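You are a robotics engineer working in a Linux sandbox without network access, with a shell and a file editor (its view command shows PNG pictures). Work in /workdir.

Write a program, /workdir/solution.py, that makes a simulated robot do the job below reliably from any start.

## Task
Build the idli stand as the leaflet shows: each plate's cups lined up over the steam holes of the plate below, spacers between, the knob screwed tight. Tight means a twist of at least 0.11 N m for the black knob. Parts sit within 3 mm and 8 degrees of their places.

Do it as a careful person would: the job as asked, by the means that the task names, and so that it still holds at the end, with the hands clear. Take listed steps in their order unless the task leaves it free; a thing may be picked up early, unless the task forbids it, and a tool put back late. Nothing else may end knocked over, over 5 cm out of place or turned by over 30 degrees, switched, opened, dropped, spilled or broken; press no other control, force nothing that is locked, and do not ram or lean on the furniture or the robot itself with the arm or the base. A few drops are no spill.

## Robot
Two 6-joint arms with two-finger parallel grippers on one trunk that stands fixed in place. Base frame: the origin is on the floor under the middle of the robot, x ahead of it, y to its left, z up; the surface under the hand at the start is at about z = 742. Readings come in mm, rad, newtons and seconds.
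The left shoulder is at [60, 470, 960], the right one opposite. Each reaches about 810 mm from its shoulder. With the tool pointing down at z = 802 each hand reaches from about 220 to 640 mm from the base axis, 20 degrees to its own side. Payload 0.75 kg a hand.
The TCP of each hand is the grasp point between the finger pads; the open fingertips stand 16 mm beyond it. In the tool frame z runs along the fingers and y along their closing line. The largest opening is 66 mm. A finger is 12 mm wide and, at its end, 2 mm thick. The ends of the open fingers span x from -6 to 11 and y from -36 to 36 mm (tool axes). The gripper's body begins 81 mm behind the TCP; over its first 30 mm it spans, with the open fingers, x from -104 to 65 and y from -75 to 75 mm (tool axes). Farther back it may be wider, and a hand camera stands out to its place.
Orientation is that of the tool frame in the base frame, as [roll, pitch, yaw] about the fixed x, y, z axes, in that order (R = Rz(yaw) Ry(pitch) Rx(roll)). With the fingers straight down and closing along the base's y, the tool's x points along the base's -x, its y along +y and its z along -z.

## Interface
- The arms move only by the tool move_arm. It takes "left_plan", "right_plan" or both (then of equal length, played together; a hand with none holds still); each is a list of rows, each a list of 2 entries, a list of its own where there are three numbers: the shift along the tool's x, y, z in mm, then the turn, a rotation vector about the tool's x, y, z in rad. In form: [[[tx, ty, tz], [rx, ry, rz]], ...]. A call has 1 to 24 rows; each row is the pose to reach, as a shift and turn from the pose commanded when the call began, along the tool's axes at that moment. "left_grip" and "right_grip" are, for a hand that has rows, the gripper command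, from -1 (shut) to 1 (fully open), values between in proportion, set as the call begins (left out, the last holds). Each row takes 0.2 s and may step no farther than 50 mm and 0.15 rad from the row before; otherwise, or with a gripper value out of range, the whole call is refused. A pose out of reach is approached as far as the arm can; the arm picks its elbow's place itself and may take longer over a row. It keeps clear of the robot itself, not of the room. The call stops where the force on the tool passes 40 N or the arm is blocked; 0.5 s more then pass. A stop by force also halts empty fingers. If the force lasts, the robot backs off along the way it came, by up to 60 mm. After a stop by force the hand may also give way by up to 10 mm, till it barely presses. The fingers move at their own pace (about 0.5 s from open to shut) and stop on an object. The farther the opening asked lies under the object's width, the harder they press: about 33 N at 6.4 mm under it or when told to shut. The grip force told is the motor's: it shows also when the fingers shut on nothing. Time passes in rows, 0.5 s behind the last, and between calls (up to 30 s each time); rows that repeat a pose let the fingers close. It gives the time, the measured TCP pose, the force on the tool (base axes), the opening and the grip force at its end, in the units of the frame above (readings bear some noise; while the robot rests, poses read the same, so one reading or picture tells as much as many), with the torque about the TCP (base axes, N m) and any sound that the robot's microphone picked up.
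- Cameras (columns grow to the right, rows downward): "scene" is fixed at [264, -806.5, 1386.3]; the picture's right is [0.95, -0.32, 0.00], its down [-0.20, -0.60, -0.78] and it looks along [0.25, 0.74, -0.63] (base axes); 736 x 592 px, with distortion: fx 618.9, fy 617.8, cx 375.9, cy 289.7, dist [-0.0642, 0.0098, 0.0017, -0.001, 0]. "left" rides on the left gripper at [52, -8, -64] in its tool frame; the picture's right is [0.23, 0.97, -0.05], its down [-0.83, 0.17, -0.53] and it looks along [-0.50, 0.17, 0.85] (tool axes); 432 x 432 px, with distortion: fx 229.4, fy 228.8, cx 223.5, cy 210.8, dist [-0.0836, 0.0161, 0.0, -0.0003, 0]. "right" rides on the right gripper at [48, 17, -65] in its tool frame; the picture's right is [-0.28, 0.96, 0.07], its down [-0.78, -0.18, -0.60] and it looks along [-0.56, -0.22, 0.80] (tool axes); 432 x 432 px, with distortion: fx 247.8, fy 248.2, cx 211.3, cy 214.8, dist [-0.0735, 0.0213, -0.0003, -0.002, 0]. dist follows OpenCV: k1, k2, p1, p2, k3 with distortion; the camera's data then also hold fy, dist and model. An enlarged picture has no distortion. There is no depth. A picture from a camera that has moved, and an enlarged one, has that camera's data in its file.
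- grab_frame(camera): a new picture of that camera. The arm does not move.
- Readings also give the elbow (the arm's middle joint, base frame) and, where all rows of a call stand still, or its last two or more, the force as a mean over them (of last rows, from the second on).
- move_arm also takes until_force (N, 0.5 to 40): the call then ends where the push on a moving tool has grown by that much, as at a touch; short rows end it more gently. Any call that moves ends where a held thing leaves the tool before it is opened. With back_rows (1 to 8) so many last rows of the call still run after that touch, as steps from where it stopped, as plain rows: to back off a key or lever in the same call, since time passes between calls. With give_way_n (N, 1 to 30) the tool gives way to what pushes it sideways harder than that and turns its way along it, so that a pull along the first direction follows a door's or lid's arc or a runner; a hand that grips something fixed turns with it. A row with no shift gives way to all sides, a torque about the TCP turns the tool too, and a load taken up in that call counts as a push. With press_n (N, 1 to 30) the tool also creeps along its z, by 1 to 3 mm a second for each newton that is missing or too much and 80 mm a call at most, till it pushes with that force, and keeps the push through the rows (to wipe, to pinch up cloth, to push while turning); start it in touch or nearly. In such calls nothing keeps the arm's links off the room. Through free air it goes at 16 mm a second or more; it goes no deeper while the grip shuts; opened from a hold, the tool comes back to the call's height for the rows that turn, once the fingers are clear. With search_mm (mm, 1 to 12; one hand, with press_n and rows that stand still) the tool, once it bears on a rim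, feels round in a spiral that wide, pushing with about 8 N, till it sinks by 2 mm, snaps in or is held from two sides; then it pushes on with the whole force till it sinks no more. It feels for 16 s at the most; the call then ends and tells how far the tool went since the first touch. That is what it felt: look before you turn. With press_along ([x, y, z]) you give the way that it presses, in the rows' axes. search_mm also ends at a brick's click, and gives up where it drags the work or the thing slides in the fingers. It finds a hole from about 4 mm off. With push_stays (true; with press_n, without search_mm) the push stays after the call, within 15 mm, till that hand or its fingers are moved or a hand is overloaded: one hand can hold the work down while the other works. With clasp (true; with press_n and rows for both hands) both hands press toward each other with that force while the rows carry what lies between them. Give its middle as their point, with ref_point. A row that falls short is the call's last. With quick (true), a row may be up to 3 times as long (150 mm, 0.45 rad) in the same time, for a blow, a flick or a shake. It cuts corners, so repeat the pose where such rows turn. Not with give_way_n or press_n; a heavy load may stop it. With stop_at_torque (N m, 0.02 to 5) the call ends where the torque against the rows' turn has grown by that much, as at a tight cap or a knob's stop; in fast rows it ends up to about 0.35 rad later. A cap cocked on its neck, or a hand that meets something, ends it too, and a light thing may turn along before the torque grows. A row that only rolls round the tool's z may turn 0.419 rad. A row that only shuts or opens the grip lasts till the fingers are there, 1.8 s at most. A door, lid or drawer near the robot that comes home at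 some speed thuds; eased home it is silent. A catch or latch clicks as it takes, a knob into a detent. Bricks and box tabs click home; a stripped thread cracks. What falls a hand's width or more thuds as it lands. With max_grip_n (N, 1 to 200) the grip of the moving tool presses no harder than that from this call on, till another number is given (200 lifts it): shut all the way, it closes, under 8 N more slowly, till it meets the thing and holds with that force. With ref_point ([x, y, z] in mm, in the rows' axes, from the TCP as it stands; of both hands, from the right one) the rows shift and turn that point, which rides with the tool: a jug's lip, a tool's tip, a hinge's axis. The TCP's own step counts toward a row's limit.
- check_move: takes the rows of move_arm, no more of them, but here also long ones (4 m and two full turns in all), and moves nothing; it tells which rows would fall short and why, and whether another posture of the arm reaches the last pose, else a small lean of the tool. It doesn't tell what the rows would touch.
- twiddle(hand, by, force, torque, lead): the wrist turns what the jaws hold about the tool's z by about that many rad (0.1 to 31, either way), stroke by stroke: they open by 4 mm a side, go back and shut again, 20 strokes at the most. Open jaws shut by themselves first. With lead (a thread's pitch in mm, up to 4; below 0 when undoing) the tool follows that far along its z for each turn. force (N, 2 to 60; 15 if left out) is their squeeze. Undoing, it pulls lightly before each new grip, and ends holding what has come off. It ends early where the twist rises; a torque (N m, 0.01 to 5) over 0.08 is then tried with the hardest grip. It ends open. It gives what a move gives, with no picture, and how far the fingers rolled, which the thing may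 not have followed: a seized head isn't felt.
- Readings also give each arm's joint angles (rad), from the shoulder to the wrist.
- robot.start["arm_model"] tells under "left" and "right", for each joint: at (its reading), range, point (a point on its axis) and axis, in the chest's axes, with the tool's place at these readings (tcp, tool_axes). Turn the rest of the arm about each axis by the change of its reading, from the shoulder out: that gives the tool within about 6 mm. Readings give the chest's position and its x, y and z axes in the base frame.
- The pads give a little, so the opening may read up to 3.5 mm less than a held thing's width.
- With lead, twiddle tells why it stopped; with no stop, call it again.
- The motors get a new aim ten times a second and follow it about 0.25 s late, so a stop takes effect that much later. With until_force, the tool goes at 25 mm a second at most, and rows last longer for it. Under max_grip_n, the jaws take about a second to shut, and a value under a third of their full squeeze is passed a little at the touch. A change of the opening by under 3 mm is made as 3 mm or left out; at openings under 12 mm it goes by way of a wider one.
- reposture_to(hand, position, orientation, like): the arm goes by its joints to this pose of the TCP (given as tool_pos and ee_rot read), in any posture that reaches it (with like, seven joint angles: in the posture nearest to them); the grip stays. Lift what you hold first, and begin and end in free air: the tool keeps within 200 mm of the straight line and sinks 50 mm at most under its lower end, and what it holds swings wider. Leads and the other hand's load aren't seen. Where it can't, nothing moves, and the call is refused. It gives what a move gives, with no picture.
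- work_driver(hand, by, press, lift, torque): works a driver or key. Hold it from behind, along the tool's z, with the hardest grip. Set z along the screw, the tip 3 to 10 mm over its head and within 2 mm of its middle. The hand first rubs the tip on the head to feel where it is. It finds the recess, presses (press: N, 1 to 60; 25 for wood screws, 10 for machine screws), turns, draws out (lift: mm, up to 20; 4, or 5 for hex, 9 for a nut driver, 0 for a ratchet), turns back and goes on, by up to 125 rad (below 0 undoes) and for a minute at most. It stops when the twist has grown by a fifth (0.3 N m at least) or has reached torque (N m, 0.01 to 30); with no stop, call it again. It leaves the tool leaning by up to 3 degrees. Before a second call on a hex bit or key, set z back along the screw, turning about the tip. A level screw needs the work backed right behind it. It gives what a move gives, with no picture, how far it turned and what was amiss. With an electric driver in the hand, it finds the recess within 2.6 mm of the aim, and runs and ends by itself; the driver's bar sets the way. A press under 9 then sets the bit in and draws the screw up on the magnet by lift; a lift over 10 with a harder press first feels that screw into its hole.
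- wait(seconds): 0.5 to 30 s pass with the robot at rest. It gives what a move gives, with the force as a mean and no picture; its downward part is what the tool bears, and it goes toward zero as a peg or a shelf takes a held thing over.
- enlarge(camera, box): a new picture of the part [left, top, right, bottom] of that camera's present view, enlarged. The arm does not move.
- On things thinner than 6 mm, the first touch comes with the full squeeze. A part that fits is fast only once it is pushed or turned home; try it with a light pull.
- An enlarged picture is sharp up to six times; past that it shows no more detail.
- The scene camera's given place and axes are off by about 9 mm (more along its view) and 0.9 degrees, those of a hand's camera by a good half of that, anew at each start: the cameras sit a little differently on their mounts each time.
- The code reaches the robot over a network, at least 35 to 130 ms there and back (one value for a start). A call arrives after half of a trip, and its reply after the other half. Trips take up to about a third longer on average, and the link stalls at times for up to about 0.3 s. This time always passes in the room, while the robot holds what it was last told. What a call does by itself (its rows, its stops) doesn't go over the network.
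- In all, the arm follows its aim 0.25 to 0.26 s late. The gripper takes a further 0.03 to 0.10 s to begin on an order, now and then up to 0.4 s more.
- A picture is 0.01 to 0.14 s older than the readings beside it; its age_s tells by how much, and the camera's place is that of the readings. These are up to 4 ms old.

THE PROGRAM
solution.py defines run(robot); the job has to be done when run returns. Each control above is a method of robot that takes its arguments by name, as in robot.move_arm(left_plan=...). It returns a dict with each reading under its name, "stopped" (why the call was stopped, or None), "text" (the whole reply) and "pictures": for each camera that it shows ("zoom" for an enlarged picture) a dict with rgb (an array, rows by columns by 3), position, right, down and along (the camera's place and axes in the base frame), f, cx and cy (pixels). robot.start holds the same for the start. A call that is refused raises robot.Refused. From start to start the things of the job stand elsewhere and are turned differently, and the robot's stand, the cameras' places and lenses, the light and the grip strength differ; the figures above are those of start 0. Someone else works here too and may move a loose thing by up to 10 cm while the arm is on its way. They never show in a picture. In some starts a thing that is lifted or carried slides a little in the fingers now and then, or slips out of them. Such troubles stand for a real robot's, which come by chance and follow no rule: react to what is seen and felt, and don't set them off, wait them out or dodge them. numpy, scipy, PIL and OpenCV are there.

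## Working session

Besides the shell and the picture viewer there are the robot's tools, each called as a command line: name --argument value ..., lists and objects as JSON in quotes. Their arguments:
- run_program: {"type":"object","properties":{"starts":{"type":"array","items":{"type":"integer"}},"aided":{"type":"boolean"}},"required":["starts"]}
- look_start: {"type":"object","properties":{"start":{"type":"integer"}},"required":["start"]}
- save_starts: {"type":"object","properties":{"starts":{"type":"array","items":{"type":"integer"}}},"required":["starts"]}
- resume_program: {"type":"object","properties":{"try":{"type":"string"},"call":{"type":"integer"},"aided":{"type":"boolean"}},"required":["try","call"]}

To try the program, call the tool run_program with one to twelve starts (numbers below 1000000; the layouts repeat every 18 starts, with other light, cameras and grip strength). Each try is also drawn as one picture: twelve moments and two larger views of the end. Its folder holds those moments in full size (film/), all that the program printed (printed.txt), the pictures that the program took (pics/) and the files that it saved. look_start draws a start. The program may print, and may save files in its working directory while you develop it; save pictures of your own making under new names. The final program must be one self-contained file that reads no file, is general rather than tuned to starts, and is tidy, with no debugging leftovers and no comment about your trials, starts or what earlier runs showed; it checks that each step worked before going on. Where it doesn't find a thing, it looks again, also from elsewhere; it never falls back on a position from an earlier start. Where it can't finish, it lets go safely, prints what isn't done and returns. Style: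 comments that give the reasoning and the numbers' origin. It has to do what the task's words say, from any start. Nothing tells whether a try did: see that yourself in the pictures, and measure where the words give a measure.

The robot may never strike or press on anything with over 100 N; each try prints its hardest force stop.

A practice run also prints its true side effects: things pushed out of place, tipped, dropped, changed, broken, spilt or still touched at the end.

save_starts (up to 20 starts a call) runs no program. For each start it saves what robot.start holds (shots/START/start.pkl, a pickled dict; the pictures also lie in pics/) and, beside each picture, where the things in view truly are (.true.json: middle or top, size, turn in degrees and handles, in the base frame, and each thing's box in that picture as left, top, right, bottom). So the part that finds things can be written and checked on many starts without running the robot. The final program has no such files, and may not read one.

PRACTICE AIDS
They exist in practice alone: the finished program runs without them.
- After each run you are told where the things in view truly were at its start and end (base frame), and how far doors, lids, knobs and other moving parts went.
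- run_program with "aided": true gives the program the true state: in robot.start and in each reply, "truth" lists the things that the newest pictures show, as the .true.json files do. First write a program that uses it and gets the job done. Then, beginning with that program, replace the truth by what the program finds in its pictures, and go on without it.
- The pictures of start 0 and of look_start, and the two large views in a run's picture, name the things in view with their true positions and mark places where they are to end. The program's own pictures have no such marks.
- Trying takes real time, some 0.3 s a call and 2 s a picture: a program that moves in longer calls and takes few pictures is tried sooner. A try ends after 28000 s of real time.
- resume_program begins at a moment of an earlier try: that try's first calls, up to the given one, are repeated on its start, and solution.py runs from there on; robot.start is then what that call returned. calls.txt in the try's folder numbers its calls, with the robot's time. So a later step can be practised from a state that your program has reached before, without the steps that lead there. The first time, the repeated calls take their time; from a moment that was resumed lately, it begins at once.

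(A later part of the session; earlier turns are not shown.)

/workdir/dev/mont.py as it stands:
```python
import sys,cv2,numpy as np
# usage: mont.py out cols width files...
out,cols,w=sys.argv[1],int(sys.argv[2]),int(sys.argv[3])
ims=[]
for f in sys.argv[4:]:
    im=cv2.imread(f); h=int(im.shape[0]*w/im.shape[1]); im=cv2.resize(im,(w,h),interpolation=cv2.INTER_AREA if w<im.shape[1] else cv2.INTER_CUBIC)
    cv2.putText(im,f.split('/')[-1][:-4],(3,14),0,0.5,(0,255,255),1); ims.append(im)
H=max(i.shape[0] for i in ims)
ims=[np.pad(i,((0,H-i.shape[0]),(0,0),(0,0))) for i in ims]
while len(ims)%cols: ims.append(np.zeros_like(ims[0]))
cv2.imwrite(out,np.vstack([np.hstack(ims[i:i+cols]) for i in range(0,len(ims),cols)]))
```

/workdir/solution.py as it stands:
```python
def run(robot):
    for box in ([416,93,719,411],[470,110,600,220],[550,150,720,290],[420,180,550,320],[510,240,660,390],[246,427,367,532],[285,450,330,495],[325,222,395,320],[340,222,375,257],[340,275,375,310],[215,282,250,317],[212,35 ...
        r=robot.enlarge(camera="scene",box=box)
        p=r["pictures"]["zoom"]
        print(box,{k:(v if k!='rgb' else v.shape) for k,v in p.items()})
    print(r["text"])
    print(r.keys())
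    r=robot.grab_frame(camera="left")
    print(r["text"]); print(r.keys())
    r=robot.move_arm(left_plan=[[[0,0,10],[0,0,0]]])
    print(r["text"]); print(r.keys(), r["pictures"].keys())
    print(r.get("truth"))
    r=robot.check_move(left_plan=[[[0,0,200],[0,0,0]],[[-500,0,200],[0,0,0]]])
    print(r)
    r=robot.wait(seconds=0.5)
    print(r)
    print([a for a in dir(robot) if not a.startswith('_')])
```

View /tmp/a.png

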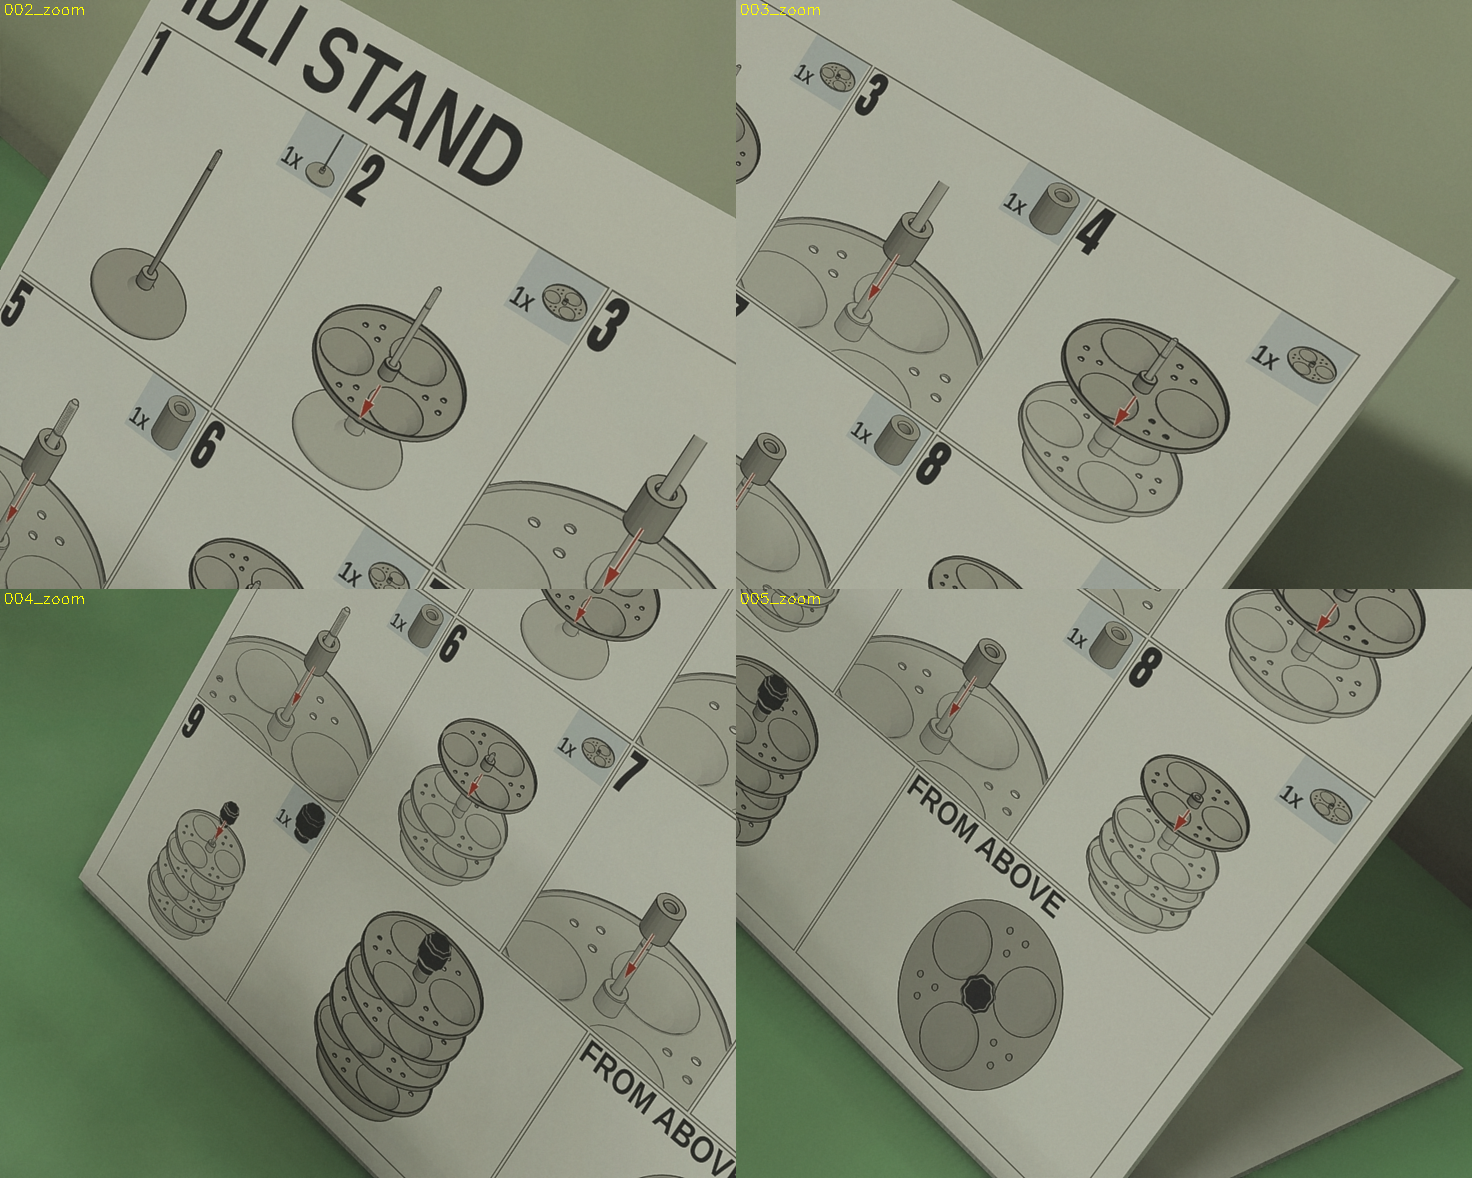

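View /tmp/b.png

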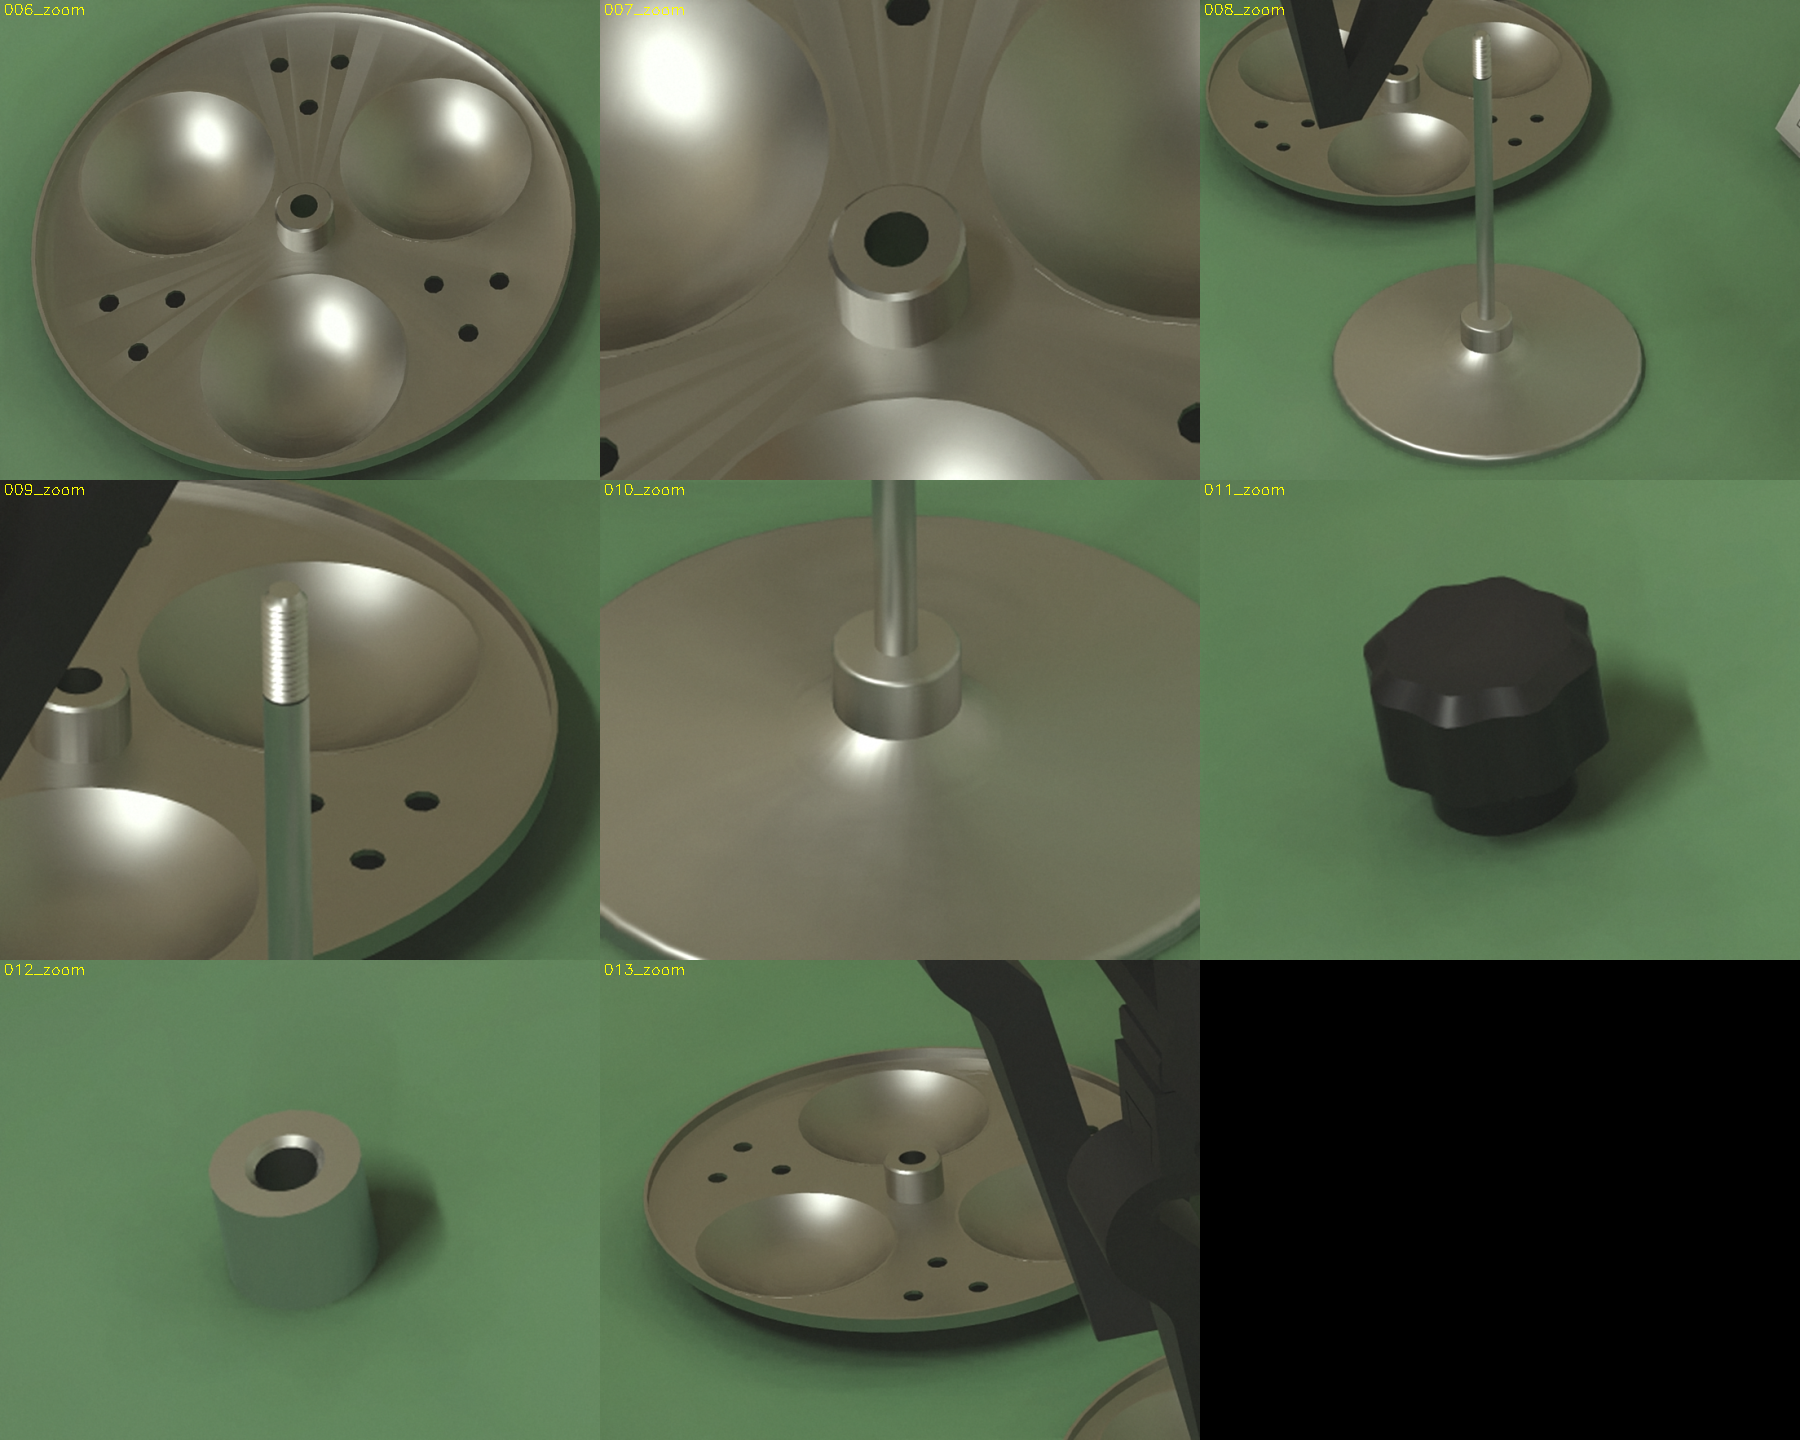

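```bash
cd /workdir && python3 -c "
import json,pickle,numpy as np
from scipy.spatial.transform import Rotation as Ro
np.set_printoptions(precision=2,suppress=True,linewidth=200)
for s in range(18):
    th={}
    for c in ('scene','left','right'):
        for x in json.load(open(f'shots/{s}/pics/000_{c}.true.json'))['things']: th[(x['name'],tuple(x['centre']))]=x
    d=pickle.load(open(f'shots/{s}/start.pkl','rb'))
    print(s,len(th),'tilts',set(x['tilt'] for x in th.values()),' '.join(k[0].split()[-1][0]+'(%d,%d)'%k[1][:2] for k in th))
    o=''
    for h in ('left','right'):
        R=Ro.from_euler('xyz',d[h+'_ee_rot']).as_matrix(); p=d['pictures'][h]
        o+=f'   {R.T@(p[\"position\"]-d[h+\"_tool_pos\"])} {R.T@p[\"along\"]} f={p[\"f\"]}'
    print(o,'scene',d['pictures']['scene']['position'],d['pictures']['scene']['f'])
"
cat > dev/base0.py <<'EOF'
import numpy as np, cv2, pickle, time
from scipy.spatial.transform import Rotation as Ro
np.set_printoptions(precision=3,suppress=True,linewidth=200)
def rot(v): return Ro.from_rotvec(np.asarray(v,float)).as_matrix()
def rvec(R): return Ro.from_matrix(R).as_rotvec()
def pose(R,p):
    T=np.eye(4); T[:3,:3]=R; T[:3,3]=p; return T
def inv(T): return pose(T[:3,:3].T,-T[:3,:3].T@T[:3,3])
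DOWN=np.diag([-1.,1,-1])
def down(yaw,tilt=0): return rot([0,0,yaw])@DOWN@rot([0,tilt,0])
IDX=[0,1,3,4,5,6]
class Kin:
    def __init__(s,start,h):
        m=start['arm_model'][h]; c=np.array(start['chest position'])
        s.q0=np.array(m['at'])[IDX]; s.pt=np.array(m['point'])[IDX]+c; s.ax=np.array(m['axis'])[IDX]
        s.ax/=np.linalg.norm(s.ax,axis=1)[:,None]
        s.lim=np.array(m['range'])[IDX]
        s.T0=pose(Ro.from_matrix(np.array(m['tool_axes']).T).as_matrix(),np.array(m['tcp'])+c)
    def fk(s,q,jac=False):
        T=np.eye(4); A=[];P=[]
        for i in range(6):
            A.append(T[:3,:3]@s.ax[i]); P.append(T[:3,:3]@s.pt[i]+T[:3,3])
            R=cv2.Rodrigues(s.ax[i]*(q[i]-s.q0[i]))[0]; T=T@pose(R,s.pt[i]-R@s.pt[i])
        T=T@s.T0
        if not jac: return T
        A=np.array(A); return T,np.vstack([np.cross(A,T[:3,3]-np.array(P)).T,A.T])
    def ik(s,G,q):
        q=np.array(q,float)
        for _ in range(100):
            T,J=s.fk(q,True); e=np.r_[G[:3,3]-T[:3,3],200*rvec(G[:3,:3]@T[:3,:3].T)]; J[3:]*=200
            if np.abs(e).max()<1e-3: break
            d=np.linalg.solve(J.T@J+np.eye(6),J.T@e); q+=d*min(1,0.3/np.abs(d).max())
        return q
LOG=[]
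class Arm:
    def __init__(s,robot,h):
        s.r=robot; s.h=h; s.k=Kin(robot.start,h); s.take(robot.start); s.cmd=s.T.copy()
    def take(s,r):
        s.last=r; h=s.h
        s.T=pose(Ro.from_euler('xyz',r[h+'_ee_rot']).as_matrix(),r[h+'_tool_pos']); s.q=np.array(r[h+'_joint angles'])[IDX]
        s.F=np.array(r[h+'_ft_force']); s.M=np.array(r[h+'_moment']); s.w=r[h+'_gripper_width']
    def log(s,tag,**k):
        LOG.append(dict(tag=tag,h=s.h,T=s.T.copy(),q=s.q.copy(),cmd=s.cmd.copy(),F=s.F,M=s.M,w=s.w,t=s.last['time'],stopped=s.last['stopped'],**k))
    def repost(s,G,tag='rep'):
        r=s.r.reposture_to(hand=s.h,position=G[:3,3].tolist(),orientation=Ro.from_matrix(G[:3,:3]).as_euler('xyz').tolist(),like=s.last[s.h+'_joint angles'])
        s.cmd=G.copy(); s.take(r); s.log(tag); return r
    def move(s,G,step=40,astep=0.14,hold=0,tag='move',grip=None,**kw):
        D=inv(s.cmd)@G; n=int(max(1,np.ceil(np.linalg.norm(D[:3,3])/step),np.ceil(np.linalg.norm(rvec(D[:3,:3]))/astep)))
        W=[s.cmd@pose(rot(rvec(D[:3,:3])*i/n),D[:3,3]*i/n) for i in range(1,n+1)]+[G]*hold
        if grip is not None: kw[s.h+'_grip']=grip
        for i in range(0,len(W),24):
            rows=[inv(s.cmd)@w for w in W[i:i+24]]
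            r=s.r.move_arm(**{s.h+'_plan':[[d[:3,3].tolist(),rvec(d[:3,:3]).tolist()] for d in rows]},**kw)
            s.cmd=W[i:i+24][-1].copy(); s.take(r)
            if r['stopped']: print('STOP',r['stopped']); break
        s.log(tag); return r
    def pic(s,box=None,tag='pic'):
        p=s.r.grab_frame(camera=s.h)['pictures'][s.h] if box is None else s.r.enlarge(camera=s.h,box=[int(b) for b in box])['pictures']['zoom']
        s.log(tag,pic=p); return p
def save(robot): pickle.dump((robot.start,LOG),open('log.pkl','wb'))
EOF
cat > dev/e1.py <<'EOF'
def run(robot):
    a=Arm(robot,'right')
    G=pose(down(0),[470,-255,850])
    r=a.repost(G); print(r['text'])
    a.pic(); a.pic([0,0,432,432])
    for k in range(3):
        a.take(robot.wait(seconds=2)); a.log('wait')
    qc=a.k.ik(G,a.q)
    for j in range(6):
        st=0.004 if j<3 else 0.012
        for k in [1,2,3,4,5,6,5,4,3,2,1,0,-1,-2,-3,-4,-5,-6,-5,-4,-3,-2,-1,0]:
            q=qc.copy(); q[j]+=st*k
            a.move(a.k.fk(q),tag=f'j{j}')
            if k%3==0: a.pic([60,20,380,276],tag=f'p{j}')
    save(robot)
EOF
cat dev/base0.py dev/e1.py > solution.py
```

```text
0 10 tilts {0} f(493,-49) p(507,101) s(344,114) p(509,-240) s(372,131) p(439,274) s(266,-149) p(328,-366) k(295,-5) l(761,-154)
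   [ 53.76  -8.08 -62.64] [-0.51  0.17  0.85] f=229.4   [ 47.53  17.13 -65.85] [-0.56 -0.22  0.8 ] f=247.8 scene [ 264.  -806.5 1386.3] 618.9
1 10 tilts {0} f(556,-162) p(554,50) s(335,21) p(504,-367) s(285,-114) p(415,170) s(372,-341) p(307,-450) k(319,-288) l(743,-171)
   [ 44.24 -15.44 -62.01] [-0.61  0.12  0.78] f=276.9   [ 48.63  18.77 -68.26] [-0.58 -0.18  0.79] f=268.8 scene [  39.4 -107.7 1763.1] 646.3
2 9 tilts {0} f(434,27) p(502,210) s(346,157) p(465,-170) s(278,67) p(363,339) s(332,-162) p(366,-333) k(320,-83)
   [ 54.7  -12.28 -64.62] [-0.58  0.11  0.81] f=259.3   [ 51.62  17.94 -69.24] [-0.62 -0.13  0.77] f=256.6 scene [ 128.6 -696.5 1455.7] 662.2
3 9 tilts {0} f(453,-14) p(537,146) s(311,-22) p(545,-231) s(408,62) p(384,205) s(305,-125) p(349,-376) k(387,-173)
   [ 55.15  -8.65 -62.32] [-0.6   0.12  0.79] f=254.0   [ 43.11  17.85 -65.02] [-0.61 -0.17  0.77] f=256.0 scene [ 163.2 -805.2 1335.6] 659.7
4 9 tilts {0} f(441,-75) p(486,115) s(349,80) p(451,-254) s(227,-8) p(319,258) s(327,-189) p(351,-399) k(287,-113)
   [ 48.23 -10.04 -63.62] [-0.54  0.19  0.82] f=231.5   [ 53.47  13.86 -68.82] [-0.54 -0.11  0.84] f=266.4 scene [ 401.8 -763.8 1471.1] 600.7
5 9 tilts {0} f(474,27) p(548,200) s(259,151) p(539,-175) s(392,84) p(363,382) s(310,-133) p(330,-271) k(331,60)
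   [ 50.62 -17.62 -64.65] [-0.52  0.17  0.84] f=265.4   [ 45.69  18.52 -66.39] [-0.51 -0.16  0.84] f=231.3 scene [-210.4  498.4 1449.4] 688.2
6 10 tilts {0} f(364,-107) p(504,86) s(279,26) p(456,-269) s(389,52) p(307,197) s(243,-158) p(331,-397) k(241,-86) l(739,-57)
   [ 55.42  -8.53 -62.94] [-0.56  0.12  0.82] f=233.8   [ 51.72   7.63 -68.94] [-0.64 -0.12  0.76] f=254.0 scene [-380.7  351.8 1798.5] 715.4
7 10 tilts {0} f(519,-69) p(548,111) s(335,-6) p(517,-274) s(398,-66) p(389,193) s(331,-126) p(414,-442) k(362,-206) l(795,-235)
   [ 46.36 -12.47 -63.54] [-0.59  0.12  0.8 ] f=261.0   [ 52.63  12.18 -68.63] [-0.63 -0.11  0.77] f=229.8 scene [-205.3 -511.5 1910.2] 744.5
8 9 tilts {0} f(559,-51) p(521,142) s(283,-3) p(493,-258) s(424,-28) p(332,218) s(340,-238) p(338,-385) k(272,-46)
   [ 49.96 -14.32 -67.84] [-0.64  0.12  0.76] f=279.8   [ 47.37  18.59 -64.33] [-0.61 -0.09  0.79] f=239.6 scene [ -84.9 -142.4 2054.2] 744.5
9 9 tilts {0} f(481,-43) p(548,136) s(315,46) p(542,-238) s(337,-93) p(379,219) s(320,-175) p(399,-334) k(394,-127)
   [ 55.07 -14.78 -65.99] [-0.56  0.21  0.8 ] f=264.4   [ 47.91  13.15 -68.97] [-0.49 -0.2   0.85] f=220.9 scene [ 327.3  542.2 1516. ] 581.7
10 10 tilts {0} f(386,83) p(479,274) s(241,88) p(465,-76) s(301,24) p(281,374) s(313,-97) p(327,-202) k(240,-1) l(725,181)
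   [ 50.71  -6.81 -63.57] [-0.5   0.16  0.85] f=234.2   [ 50.89  18.5  -69.83] [-0.6  -0.12  0.79] f=273.2 scene [ 321.  -624.1 1430.3] 633.5
11 10 tilts {0} f(425,-16) p(465,159) s(339,145) p(544,-228) s(227,-69) p(307,257) s(374,-178) p(378,-345) k(318,-79) l(767,-55)
   [ 48.13 -16.77 -66.46] [-0.52  0.09  0.85] f=270.7   [ 53.1    9.59 -66.37] [-0.55 -0.15  0.82] f=269.5 scene [  54.5 -807.1 1254.5] 578.3
12 9 tilts {0} f(504,70) p(541,289) s(298,125) p(525,-128) s(376,262) p(320,387) s(331,77) p(379,-277) k(315,10)
   [ 55.53 -13.57 -64.73] [-0.58  0.14  0.81] f=225.8   [ 46.27  17.86 -63.87] [-0.6  -0.13  0.79] f=259.8 scene [  26.5   13.7 1765.4] 646.7
13 9 tilts {0} f(511,-93) p(566,124) s(477,-7) p(509,-305) s(443,17) p(369,189) s(370,-261) p(378,-397) k(323,-115)
   [ 54.58 -10.61 -62.2 ] [-0.63  0.15  0.76] f=265.3   [ 46.62  12.1  -66.66] [-0.57 -0.21  0.79] f=247.1 scene [ 255.6  -73.3 1774.1] 691.8
14 9 tilts {0} f(493,-11) p(526,169) s(294,100) p(528,-181) s(302,43) p(321,296) s(320,-144) p(394,-310) k(306,-23)
   [ 54.69 -15.69 -64.36] [-0.54  0.13  0.83] f=233.4   [ 54.3   13.63 -65.18] [-0.6  -0.11  0.79] f=243.4 scene [ 289.4 -746.8 1402.9] 627.8
15 9 tilts {0} f(599,-34) p(522,186) s(449,86) p(566,-253) s(359,-28) p(352,206) s(423,-109) p(397,-348) k(359,-127)
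   [ 53.86 -16.14 -62.49] [-0.56  0.19  0.81] f=248.6   [ 51.77  11.01 -66.99] [-0.64 -0.14  0.76] f=252.7 scene [ 283.2 -802.  1347.1] 641.3
16 9 tilts {0} f(443,-13) p(510,154) s(374,172) p(519,-233) s(370,112) p(412,289) s(289,-95) p(376,-310) k(310,-164)
   [ 52.26  -7.59 -65.76] [-0.61  0.11  0.79] f=228.6   [ 52.55   7.36 -65.97] [-0.54 -0.16  0.83] f=270.8 scene [ 132.1 -740.5 1352.1] 735.0
17 9 tilts {0} f(469,30) p(535,231) s(303,156) p(555,-145) s(347,68) p(364,361) s(345,-21) p(437,-292) k(365,-139)
   [ 53.39 -14.31 -67.53] [-0.53  0.17  0.83] f=248.0   [ 49.59   6.92 -68.05] [-0.55 -0.14  0.83] f=249.2 scene [ 197.1 -668.1 1474.8] 663.3
```

run_program --starts '[0]' --aided true

```text
start 0: the program ran to its end; ended at 130 s after 198 calls; force stops 0; side effects: none; picture: runs/003_start0/film.png
truly, at the start (base frame, mm): idli stand foot middle [493.0, -49.0, 808.0], turned -9.0 degrees; idli plate middle [507.0, 101.0, 752.0], turned -77.0 degrees; steel spacer middle [344.0, 114.0, 750.0], turned 44.0 degrees; idli plate middle [509.0, -240.0, 752.0], turned -27.0 degrees; steel spacer middle [372.0, 131.0, 750.0], turned 6.0 degrees; idli plate middle [439.0, 274.0, 752.0], turned -4.0 degrees; steel spacer middle [266.0, -149.0, 750.0], turned -101.0 degrees; idli plate middle [328.0, -366.0, 752.0], turned -75.0 degrees; black knob middle [295.0, -5.0, 755.0], turned -92.0 degrees; leaflet middle [761.0, -154.0, 876.0], turned -82.0 degrees
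truly, at the end (base frame, mm): idli stand foot middle [493.0, -49.0, 808.0], turned -9.0 degrees; idli plate middle [507.0, 101.0, 752.0], turned -77.0 degrees; steel spacer middle [344.0, 114.0, 750.0], turned 44.0 degrees; idli plate middle [509.0, -240.0, 752.0], turned -27.0 degrees; steel spacer middle [372.0, 131.0, 750.0], turned 6.0 degrees; idli plate middle [439.0, 274.0, 752.0], turned -4.0 degrees; steel spacer middle [266.0, -149.0, 750.0], turned -101.0 degrees; idli plate middle [328.0, -366.0, 752.0], turned -75.0 degrees; black knob middle [295.0, -5.0, 755.0], turned -92.0 degrees; leaflet middle [761.0, -154.0, 876.0], turned -82.0 degrees
time: 1.2
left_tool_pos: [318.9, 151.9, 1018.2]
left_ee_rot: [3.127, -0.011, 3.138]
left_ft_force: [0.1, 0.5, 0.1]
left_moment: [-0.01, 0.05, -0.01]
left_gripper_width: 65.9
left_finger_force: 0.0
left_joint angles: [0.888, 0.188, 0.0, 1.47, 0.0, 1.501, 0.885]
left_elbow: [132.1, 381.1, 1244.0]
right_tool_pos: [467.9, -255.1, 847.7]
right_ee_rot: [-3.136, -0.007, 3.138]
right_ft_force: [1.1, 0.8, 2.9]
right_moment: [-0.07, 0.23, -0.01]
right_gripper_width: 65.9
right_finger_force: 0.1
right_joint angles: [0.485, 0.517, 0.0, 1.555, -0.002, 1.08, 0.489]
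right_elbow: [237.1, -376.9, 1191.0]
chest position: [0.0, 0.1, 959.8]
chest axes: [[1.0, 0.0, 0.0], [0.0, 1.0, 0.0], [0.0, 0.0, 1.0]]
```

```bash
cd /workdir; ls runs/003_start0; P=runs/003_start0/pics; python3 dev/mont.py /tmp/a.png 3 600 $P/001_right.png $P/00[23]_zoom.png; cd dev; python3 -c "
from base0 import *
st,L=pickle.load(open('../runs/003_start0/log.pkl','rb'))
k=Kin(st,'right')
q0=k.ik(L[0]['cmd'],L[0]['q'])
for l in L:
    if 'pic' in l: continue
    qc=k.ik(l['cmd'],l['q']); q=k.ik(l['T'],l['q'])
    if l['tag'] in ('j3','j5'): continue
    print(l['tag'],np.round((qc-q0)*1000).astype(int).sum(),np.round((q-q0)*1000,1),l['F'])
"
```

```text
calls.txt
film
film.png
log.pkl
pics
printed.txt
solution.py
rep 0 [ 2.6  3.3  3.  -1.9  2.5  7.1] [1.1 0.8 2.9]
wait 0 [ 2.5  4.8  1.8 -1.9  2.2  5. ] [0.4 0.8 3.1]
wait 0 [ 2.5  4.8  1.8 -1.9  2.2  5. ] [1.3 1.3 3.8]
wait 0 [ 2.5  4.8  1.8 -1.9  2.2  5. ] [0.9 0.8 2.5]
j0 4 [ 2.6  4.9  4.  -1.9 -0.1  5.1] [-1.1 -0.3  3.1]
j0 8 [ 5.9  4.7  7.1 -1.9 -2.9  5.2] [1.7 0.8 1.9]
j0 12 [ 8.7  5.   6.4 -1.9 -2.6  6. ] [-0.7 -0.8  3. ]
j0 16 [13.   4.9  6.9 -1.9 -3.1  5.3] [ 0.4 -0.6  2.4]
j0 20 [15.5  4.8  7.2 -1.9 -3.2  5.8] [-2.2 -1.2  3.7]
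j0 24 [19.5  4.7  7.3 -1.9 -3.2  4.8] [ 0.4 -0.3  2.4]
j0 20 [19.5  4.7  7.3 -1.9 -3.2  4.8] [1.1 1.1 2.8]
j0 16 [19.5  4.9  7.4 -1.9 -3.5  0.8] [-1.6 -1.2  2.3]
j0 12 [16.4  4.8  8.  -1.9 -4.   1.7] [-1.7 -0.5  2.3]
j0 8 [12.7  5.5  7.  -1.9 -3.7  1. ] [-2.3 -0.5  2.7]
j0 4 [ 9.9  5.2  7.7 -1.9 -4.   0.2] [-1.9 -0.4  2.6]
j0 0 [ 4.2  5.1  7.8 -0.9 -4.5 -0.9] [-1.6 -1.2  1.7]
j0 -4 [ 0.2  6.6  5.2 -0.9 -1.2 -0.9] [0.1 1.7 3.2]
j0 -8 [-4.7  6.1  6.1 -0.9 -1.6 -0.7] [1.1 1.3 2. ]
j0 -12 [-6.8  6.3  5.7 -0.9 -1.4  0.2] [-2.4 -1.4  1.6]
j0 -16 [-13.5   6.2   5.8  -0.9  -1.5  -0.6] [1.2 1.4 1.6]
j0 -20 [-16.3   6.3   5.6  -0.9  -1.4  -0.3] [-1.8  0.1  1.4]
j0 -24 [-19.6   6.4   6.3  -0.9  -2.1   0.4] [-2.4 -1.   1.4]
j0 -20 [-20.3   6.5   6.   -0.9  -2.   -0.4] [0.2 0.5 1.5]
j0 -16 [-20.    6.1   6.8   0.2  -2.8   2.5] [-0.6  0.2  1.9]
j0 -12 [-15.4   5.9   6.3   0.1  -2.2   0.1] [0.8 0.2 2.3]
j0 -8 [-11.1   6.2   5.8  -0.9  -1.5   1.8] [ 1.1 -0.1  2.5]
j0 -4 [-7.6  6.   9.2 -1.9 -4.2  1.8] [1.4 0.2 2.1]
j0 0 [-3.9  5.3 10.5 -2.4 -5.6  2.8] [-2.1 -1.3  1.1]
j1 4 [-2.1  5.6 10.  -2.4 -5.4  2.7] [1.  0.1 2.4]
j1 8 [-2.4 13.   9.3 -2.6  0.4  2.3] [-5.6 -2.7  1.6]
j1 12 [-2.  15.4  8.5 -1.6  0.5  2.2] [-2.6 -1.8  2.5]
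j1 16 [-1.6 16.8 10.2 -2.6 -4.3  3.1] [-0.8 -1.2  3. ]
j1 20 [-0.9 25.9  9.2 -2.8 -2.1  5.8] [-5.9 -2.7  1.4]
j1 24 [-1.5 29.   8.7 -1.7 -3.   4.6] [-2.4 -1.1  2.2]
j1 20 [-1.5 29.   8.7 -1.7 -3.   4.6] [-2.4 -1.7  0.6]
j1 16 [-1.8 28.8  6.8 -1.3  4.4  0.1] [ 1.3 -0.4  0.8]
j1 12 [-0.8 28.1  6.4 -3.3  2.   2.1] [2.7 1.  0.3]
j1 8 [-1.3 27.5  7.6 -2.3  3.2  1.1] [-3.6 -2.1 -2. ]
j1 4 [-0.6 27.9  6.6 -3.2  2.1  4.3] [ 2.3  1.9 -2.1]
j1 0 [-0.6 27.9  6.6 -3.2  2.1  4.3] [ 0.1  0.3 -3.1]
j1 -4 [-1.1 27.6  4.4 -2.2  6.3  3.2] [ 1.3  1.8 -4.5]
j1 -8 [-1.  27.3  2.5  1.8  6.6  1.5] [ 6.7  3.4 -4.5]
j1 -12 [-0.4 20.   3.1  1.1  5.8  2.4] [ 8.2  4.  -3.7]
j1 -16 [-0.5 19.6  2.3  1.1  7.   2.3] [ 5.8  2.5 -3.8]
j1 -20 [-1.1 11.7  3.4  0.8  2.6  2.1] [ 9.5  4.9 -2.4]
j1 -24 [-1.1 11.7  3.4  0.8  2.6  2.1] [ 5.   2.5 -5.2]
j1 -20 [-1.1 11.7  3.4  0.8  2.6  2.1] [ 7.2  3.  -4.2]
j1 -16 [-0.7 12.5  3.2  0.7 -2.4  2.5] [ 9.3  4.8 -2.5]
j1 -12 [-0.4 12.2  4.8 -0.2 -1.1  3.2] [ 2.1  1.6 -2.2]
j1 -8 [-0.4 12.2  4.8 -0.2 -1.1  3.2] [ 5.9  2.5 -1.6]
j1 -4 [-1.1 12.2  5.2  1.8 -2.4  1.6] [3.4 0.9 0.7]
j1 0 [-1.  12.   5.6  1.9 -0.4  1.7] [-2.6 -1.8 -0.4]
j2 4 [-1.  12.   5.6  1.9 -0.4  1.7] [1.4 0.  1.6]
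j2 8 [-1.1 12.8  8.5  1.4 -0.5  1.8] [-0.1  0.7  1.2]
j2 12 [-1.1 12.  16.5  1.5 -3.2  1.6] [3.6 1.6 1.3]
j2 16 [-0.9 13.  18.2  1.1 -2.4  2. ] [2.9 2.  2.9]
j2 20 [-1.6 11.8 26.3  2.7 -4.3  0.4] [3.2 2.2 1.8]
j2 24 [-1.2 12.6 28.1  1.8 -4.2  1.3] [2.1 1.8 1.5]
j2 20 [-1.1 12.3 28.5  1.8 -4.4  1.4] [-2.2 -1.1  0.7]
j2 16 [-1.1 12.3 27.1  1.8 -2.9  1.4] [-0.1 -1.6  1. ]
j2 12 [-1.  11.5 27.2  0.8 -4.   2. ] [-6.4 -3.9 -0.3]
j2 8 [-0.9 12.3 16.4  1.2  2.4  1.9] [-1.8 -1.9  0.9]
j2 4 [-0.6 12.9 13.1  1.1  2.9  2.3] [-6.5 -4.2  0.1]
j2 0 [-1.3 12.4  8.   2.5  2.1  1. ] [-7.7 -3.2 -1.1]
j2 -4 [-0.8 12.5  5.6  0.9  1.9  2.3] [-6.7 -2.8  0. ]
j2 -8 [-1.4 12.5  0.5  2.8  1.5  0.8] [-5.7 -3.2  0. ]
j2 -12 [-1.1 11.9 -2.7  1.7  1.3  1.7] [-6.7 -2.6 -0.1]
j2 -16 [-1.6 12.2 -7.1  2.1  1.8  1. ] [-6.2 -3.7  0.3]
j2 -20 [-1.6 12.6 -8.5  2.1  2.8  1. ] [-7.  -2.5 -0.6]
j2 -24 [ -1.9  12.5 -14.4   2.7   2.9   0.4] [-5.8 -2.8 -0.3]
j2 -20 [ -1.6  12.3 -14.1   1.6   1.    1.2] [1.3 0.5 1.2]
j2 -16 [ -1.2  11.5 -12.2   0.5  -1.8   2.1] [-2.6 -2.   1.3]
j2 -12 [ -1.3  12.7 -12.1   2.7   0.4   1. ] [3.1 1.2 2.1]
j2 -8 [-1.5 12.6 -4.7  1.6 -1.8  1.3] [4.  2.1 2.6]
j2 -4 [-1.1 11.6 -1.3  2.1 -3.3  1.5] [3.  1.3 0.8]
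j2 0 [-1.2 12.6  3.3  1.8 -0.9  1.5] [3.6 2.1 1.6]
j4 12 [-1.6 12.1  4.5 -0.5 11.8 -1. ] [-5.4 -2.2 -0.5]
j4 24 [-1.5 11.5  6.4  2.6 15.9 -2.4] [-2.4 -1.3  0. ]
j4 36 [-0.6 12.4  5.3 -0.6 27.8  0.9] [-0.7 -0.8  0.7]
j4 48 [-1.1 11.2  6.3 -0.3 41.4 -0. ] [-4.9 -2.4  0.5]
j4 60 [-0.5 12.4  4.5 -0.4 56.7  1.1] [-3.7 -2.  -0.5]
j4 72 [-0.6 11.5  6.5 -0.3 66.8 -0.3] [-2.5 -0.7  0.4]
j4 60 [-0.9 12.4  5.2 -0.3 65.  -0.5] [-1.6 -1.   1.7]
j4 48 [-0.7 13.1  5.1 -0.2 45.1  0.2] [1.9 1.5 1.4]
j4 36 [-1.  13.3  5.   0.7 42.3 -0.4] [-2.1 -1.8  0.9]
j4 24 [-0.4 12.6  5.1  0.4 25.   0.7] [3.2 1.7 2.4]
j4 12 [-0.4 11.9  6.2 -0.3 19.3  1.1] [-1.3 -1.4  1.4]
j4 0 [-0.6 11.8  6.4  0.3  0.9 -0.4] [-1.  -1.   2.4]
j4 -12 [-0.8 12.6  5.7  0.7 -2.8 -0.6] [-6.  -2.8  2.2]
j4 -24 [ -0.6  12.2   5.2   0.5 -24.4  -1.3] [1.8 1.2 2. ]
j4 -36 [ -1.1  12.2   5.2   2.  -26.2  -2.7] [-2.  -0.8  0.8]
j4 -48 [ -1.5  12.5   4.5   1.7 -41.4  -3.1] [-0.8 -0.4  1.9]
j4 -60 [ -1.3  12.3   7.1   1.3 -61.8  -0.7] [2.2 2.1 1.4]
j4 -72 [ -0.9  13.3   5.5   0.7 -62.   -0.1] [-4.4 -3.3  0.9]
j4 -60 [ -1.4  12.5   6.6   1.9 -58.4  -1.1] [-5.7 -3.1 -0.4]
j4 -48 [ -1.1  11.8   8.    1.8 -59.   -0.8] [0.4 0.3 1. ]
j4 -36 [ -1.1  12.9   5.6   1.7 -43.   -1.7] [ 0.4  0.7 -0.4]
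j4 -24 [ -1.   11.9   8.7   1.9 -33.9  -2.4] [-0.1  0.6  0. ]
j4 -12 [ -0.5  12.6   8.3   0.5 -16.6  -1.2] [-4.4 -2.5 -0.1]
j4 0 [-1.2 12.6  8.7  1.3 -2.8 -1.3] [-4.  -2.9 -0.3][ WARN:0@0.007] global loadsave.cpp:275 findDecoder imread_('runs/003_start0/pics/001_right.png'): can't open/read file: check file path/integrity
Traceback (most recent call last):
  File "/workdir/dev/mont.py", line 6, in <module>
    im=cv2.imread(f); h=int(im.shape[0]*w/im.shape[1]); im=cv2.resize(im,(w,h),interpolation=cv2.INTER_AREA if w<im.shape[1] else cv2.INTER_CUBIC)
                            ^^^^^^^^
AttributeError: 'NoneType' object has no attribute 'shape'
```

View /tmp/a.png

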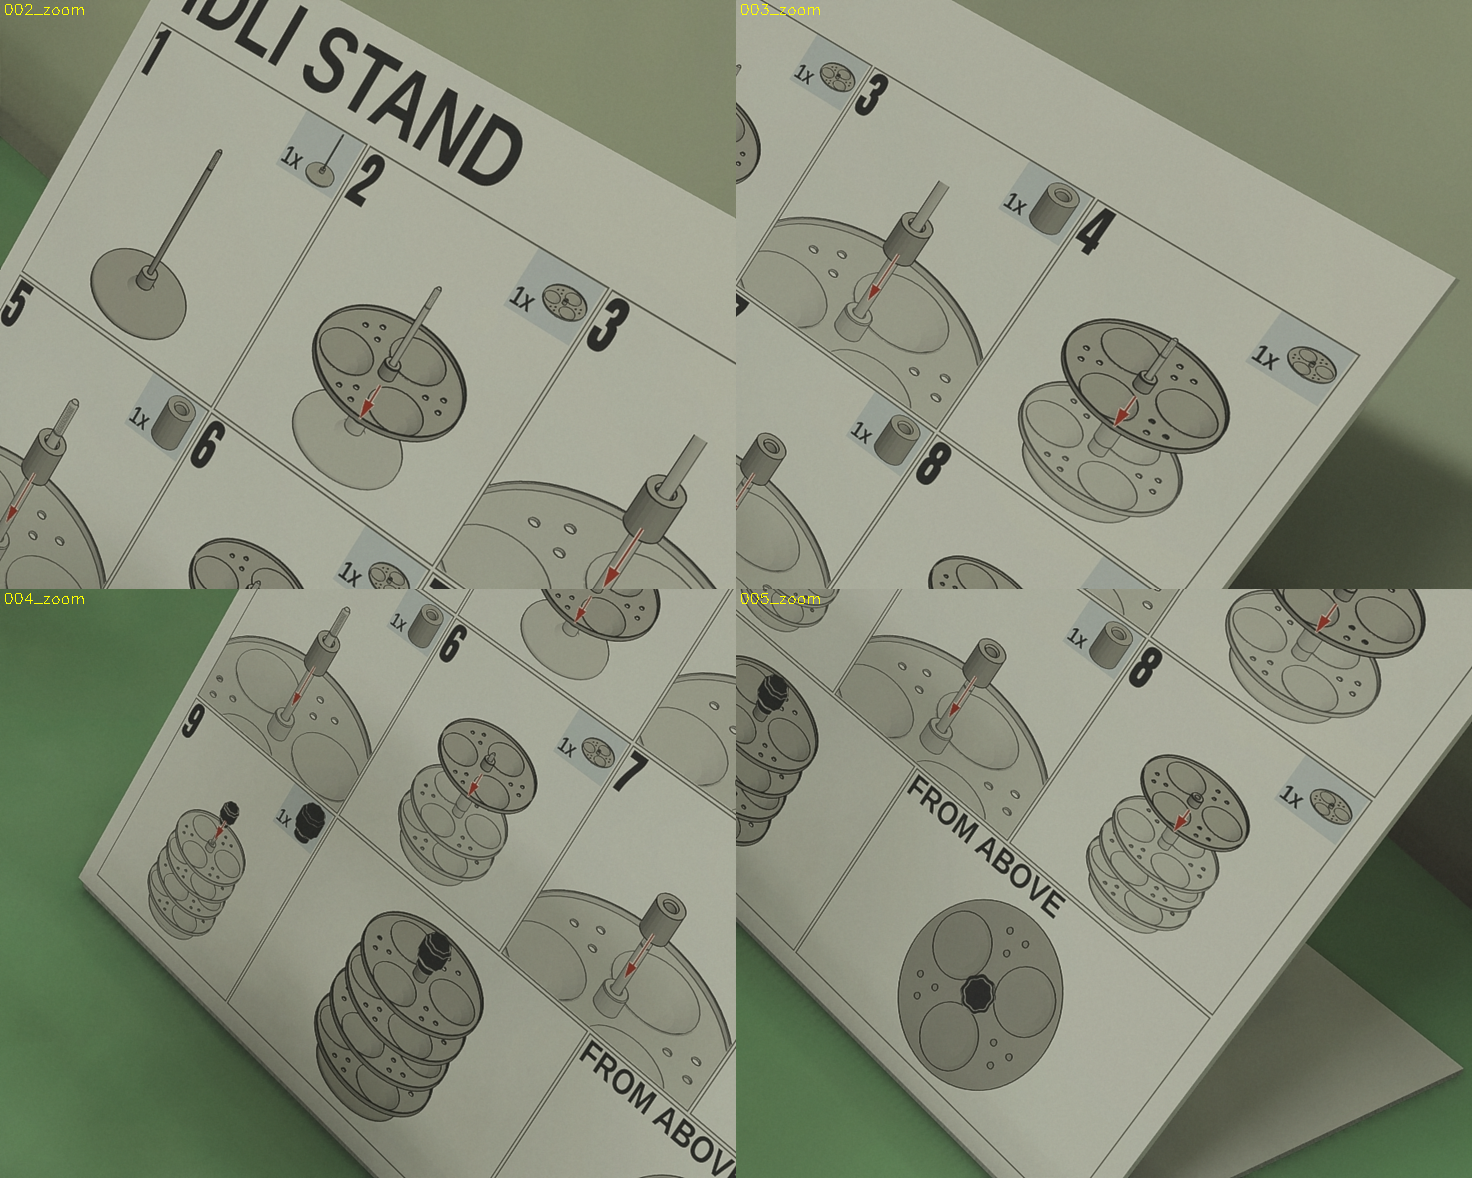

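```bash
cd /workdir && P=runs/003_start0/pics; ls $P | head -14; python3 dev/mont.py /tmp/a.png 3 560 $(ls $P/*.png | sed -n 4,6p)
```

```text
000_left.json
000_left.png
000_right.json
000_right.png
000_scene.json
000_scene.png
002_right.json
002_right.png
003_zoom.json
003_zoom.png
011_zoom.json
011_zoom.png
016_zoom.json
016_zoom.png
```

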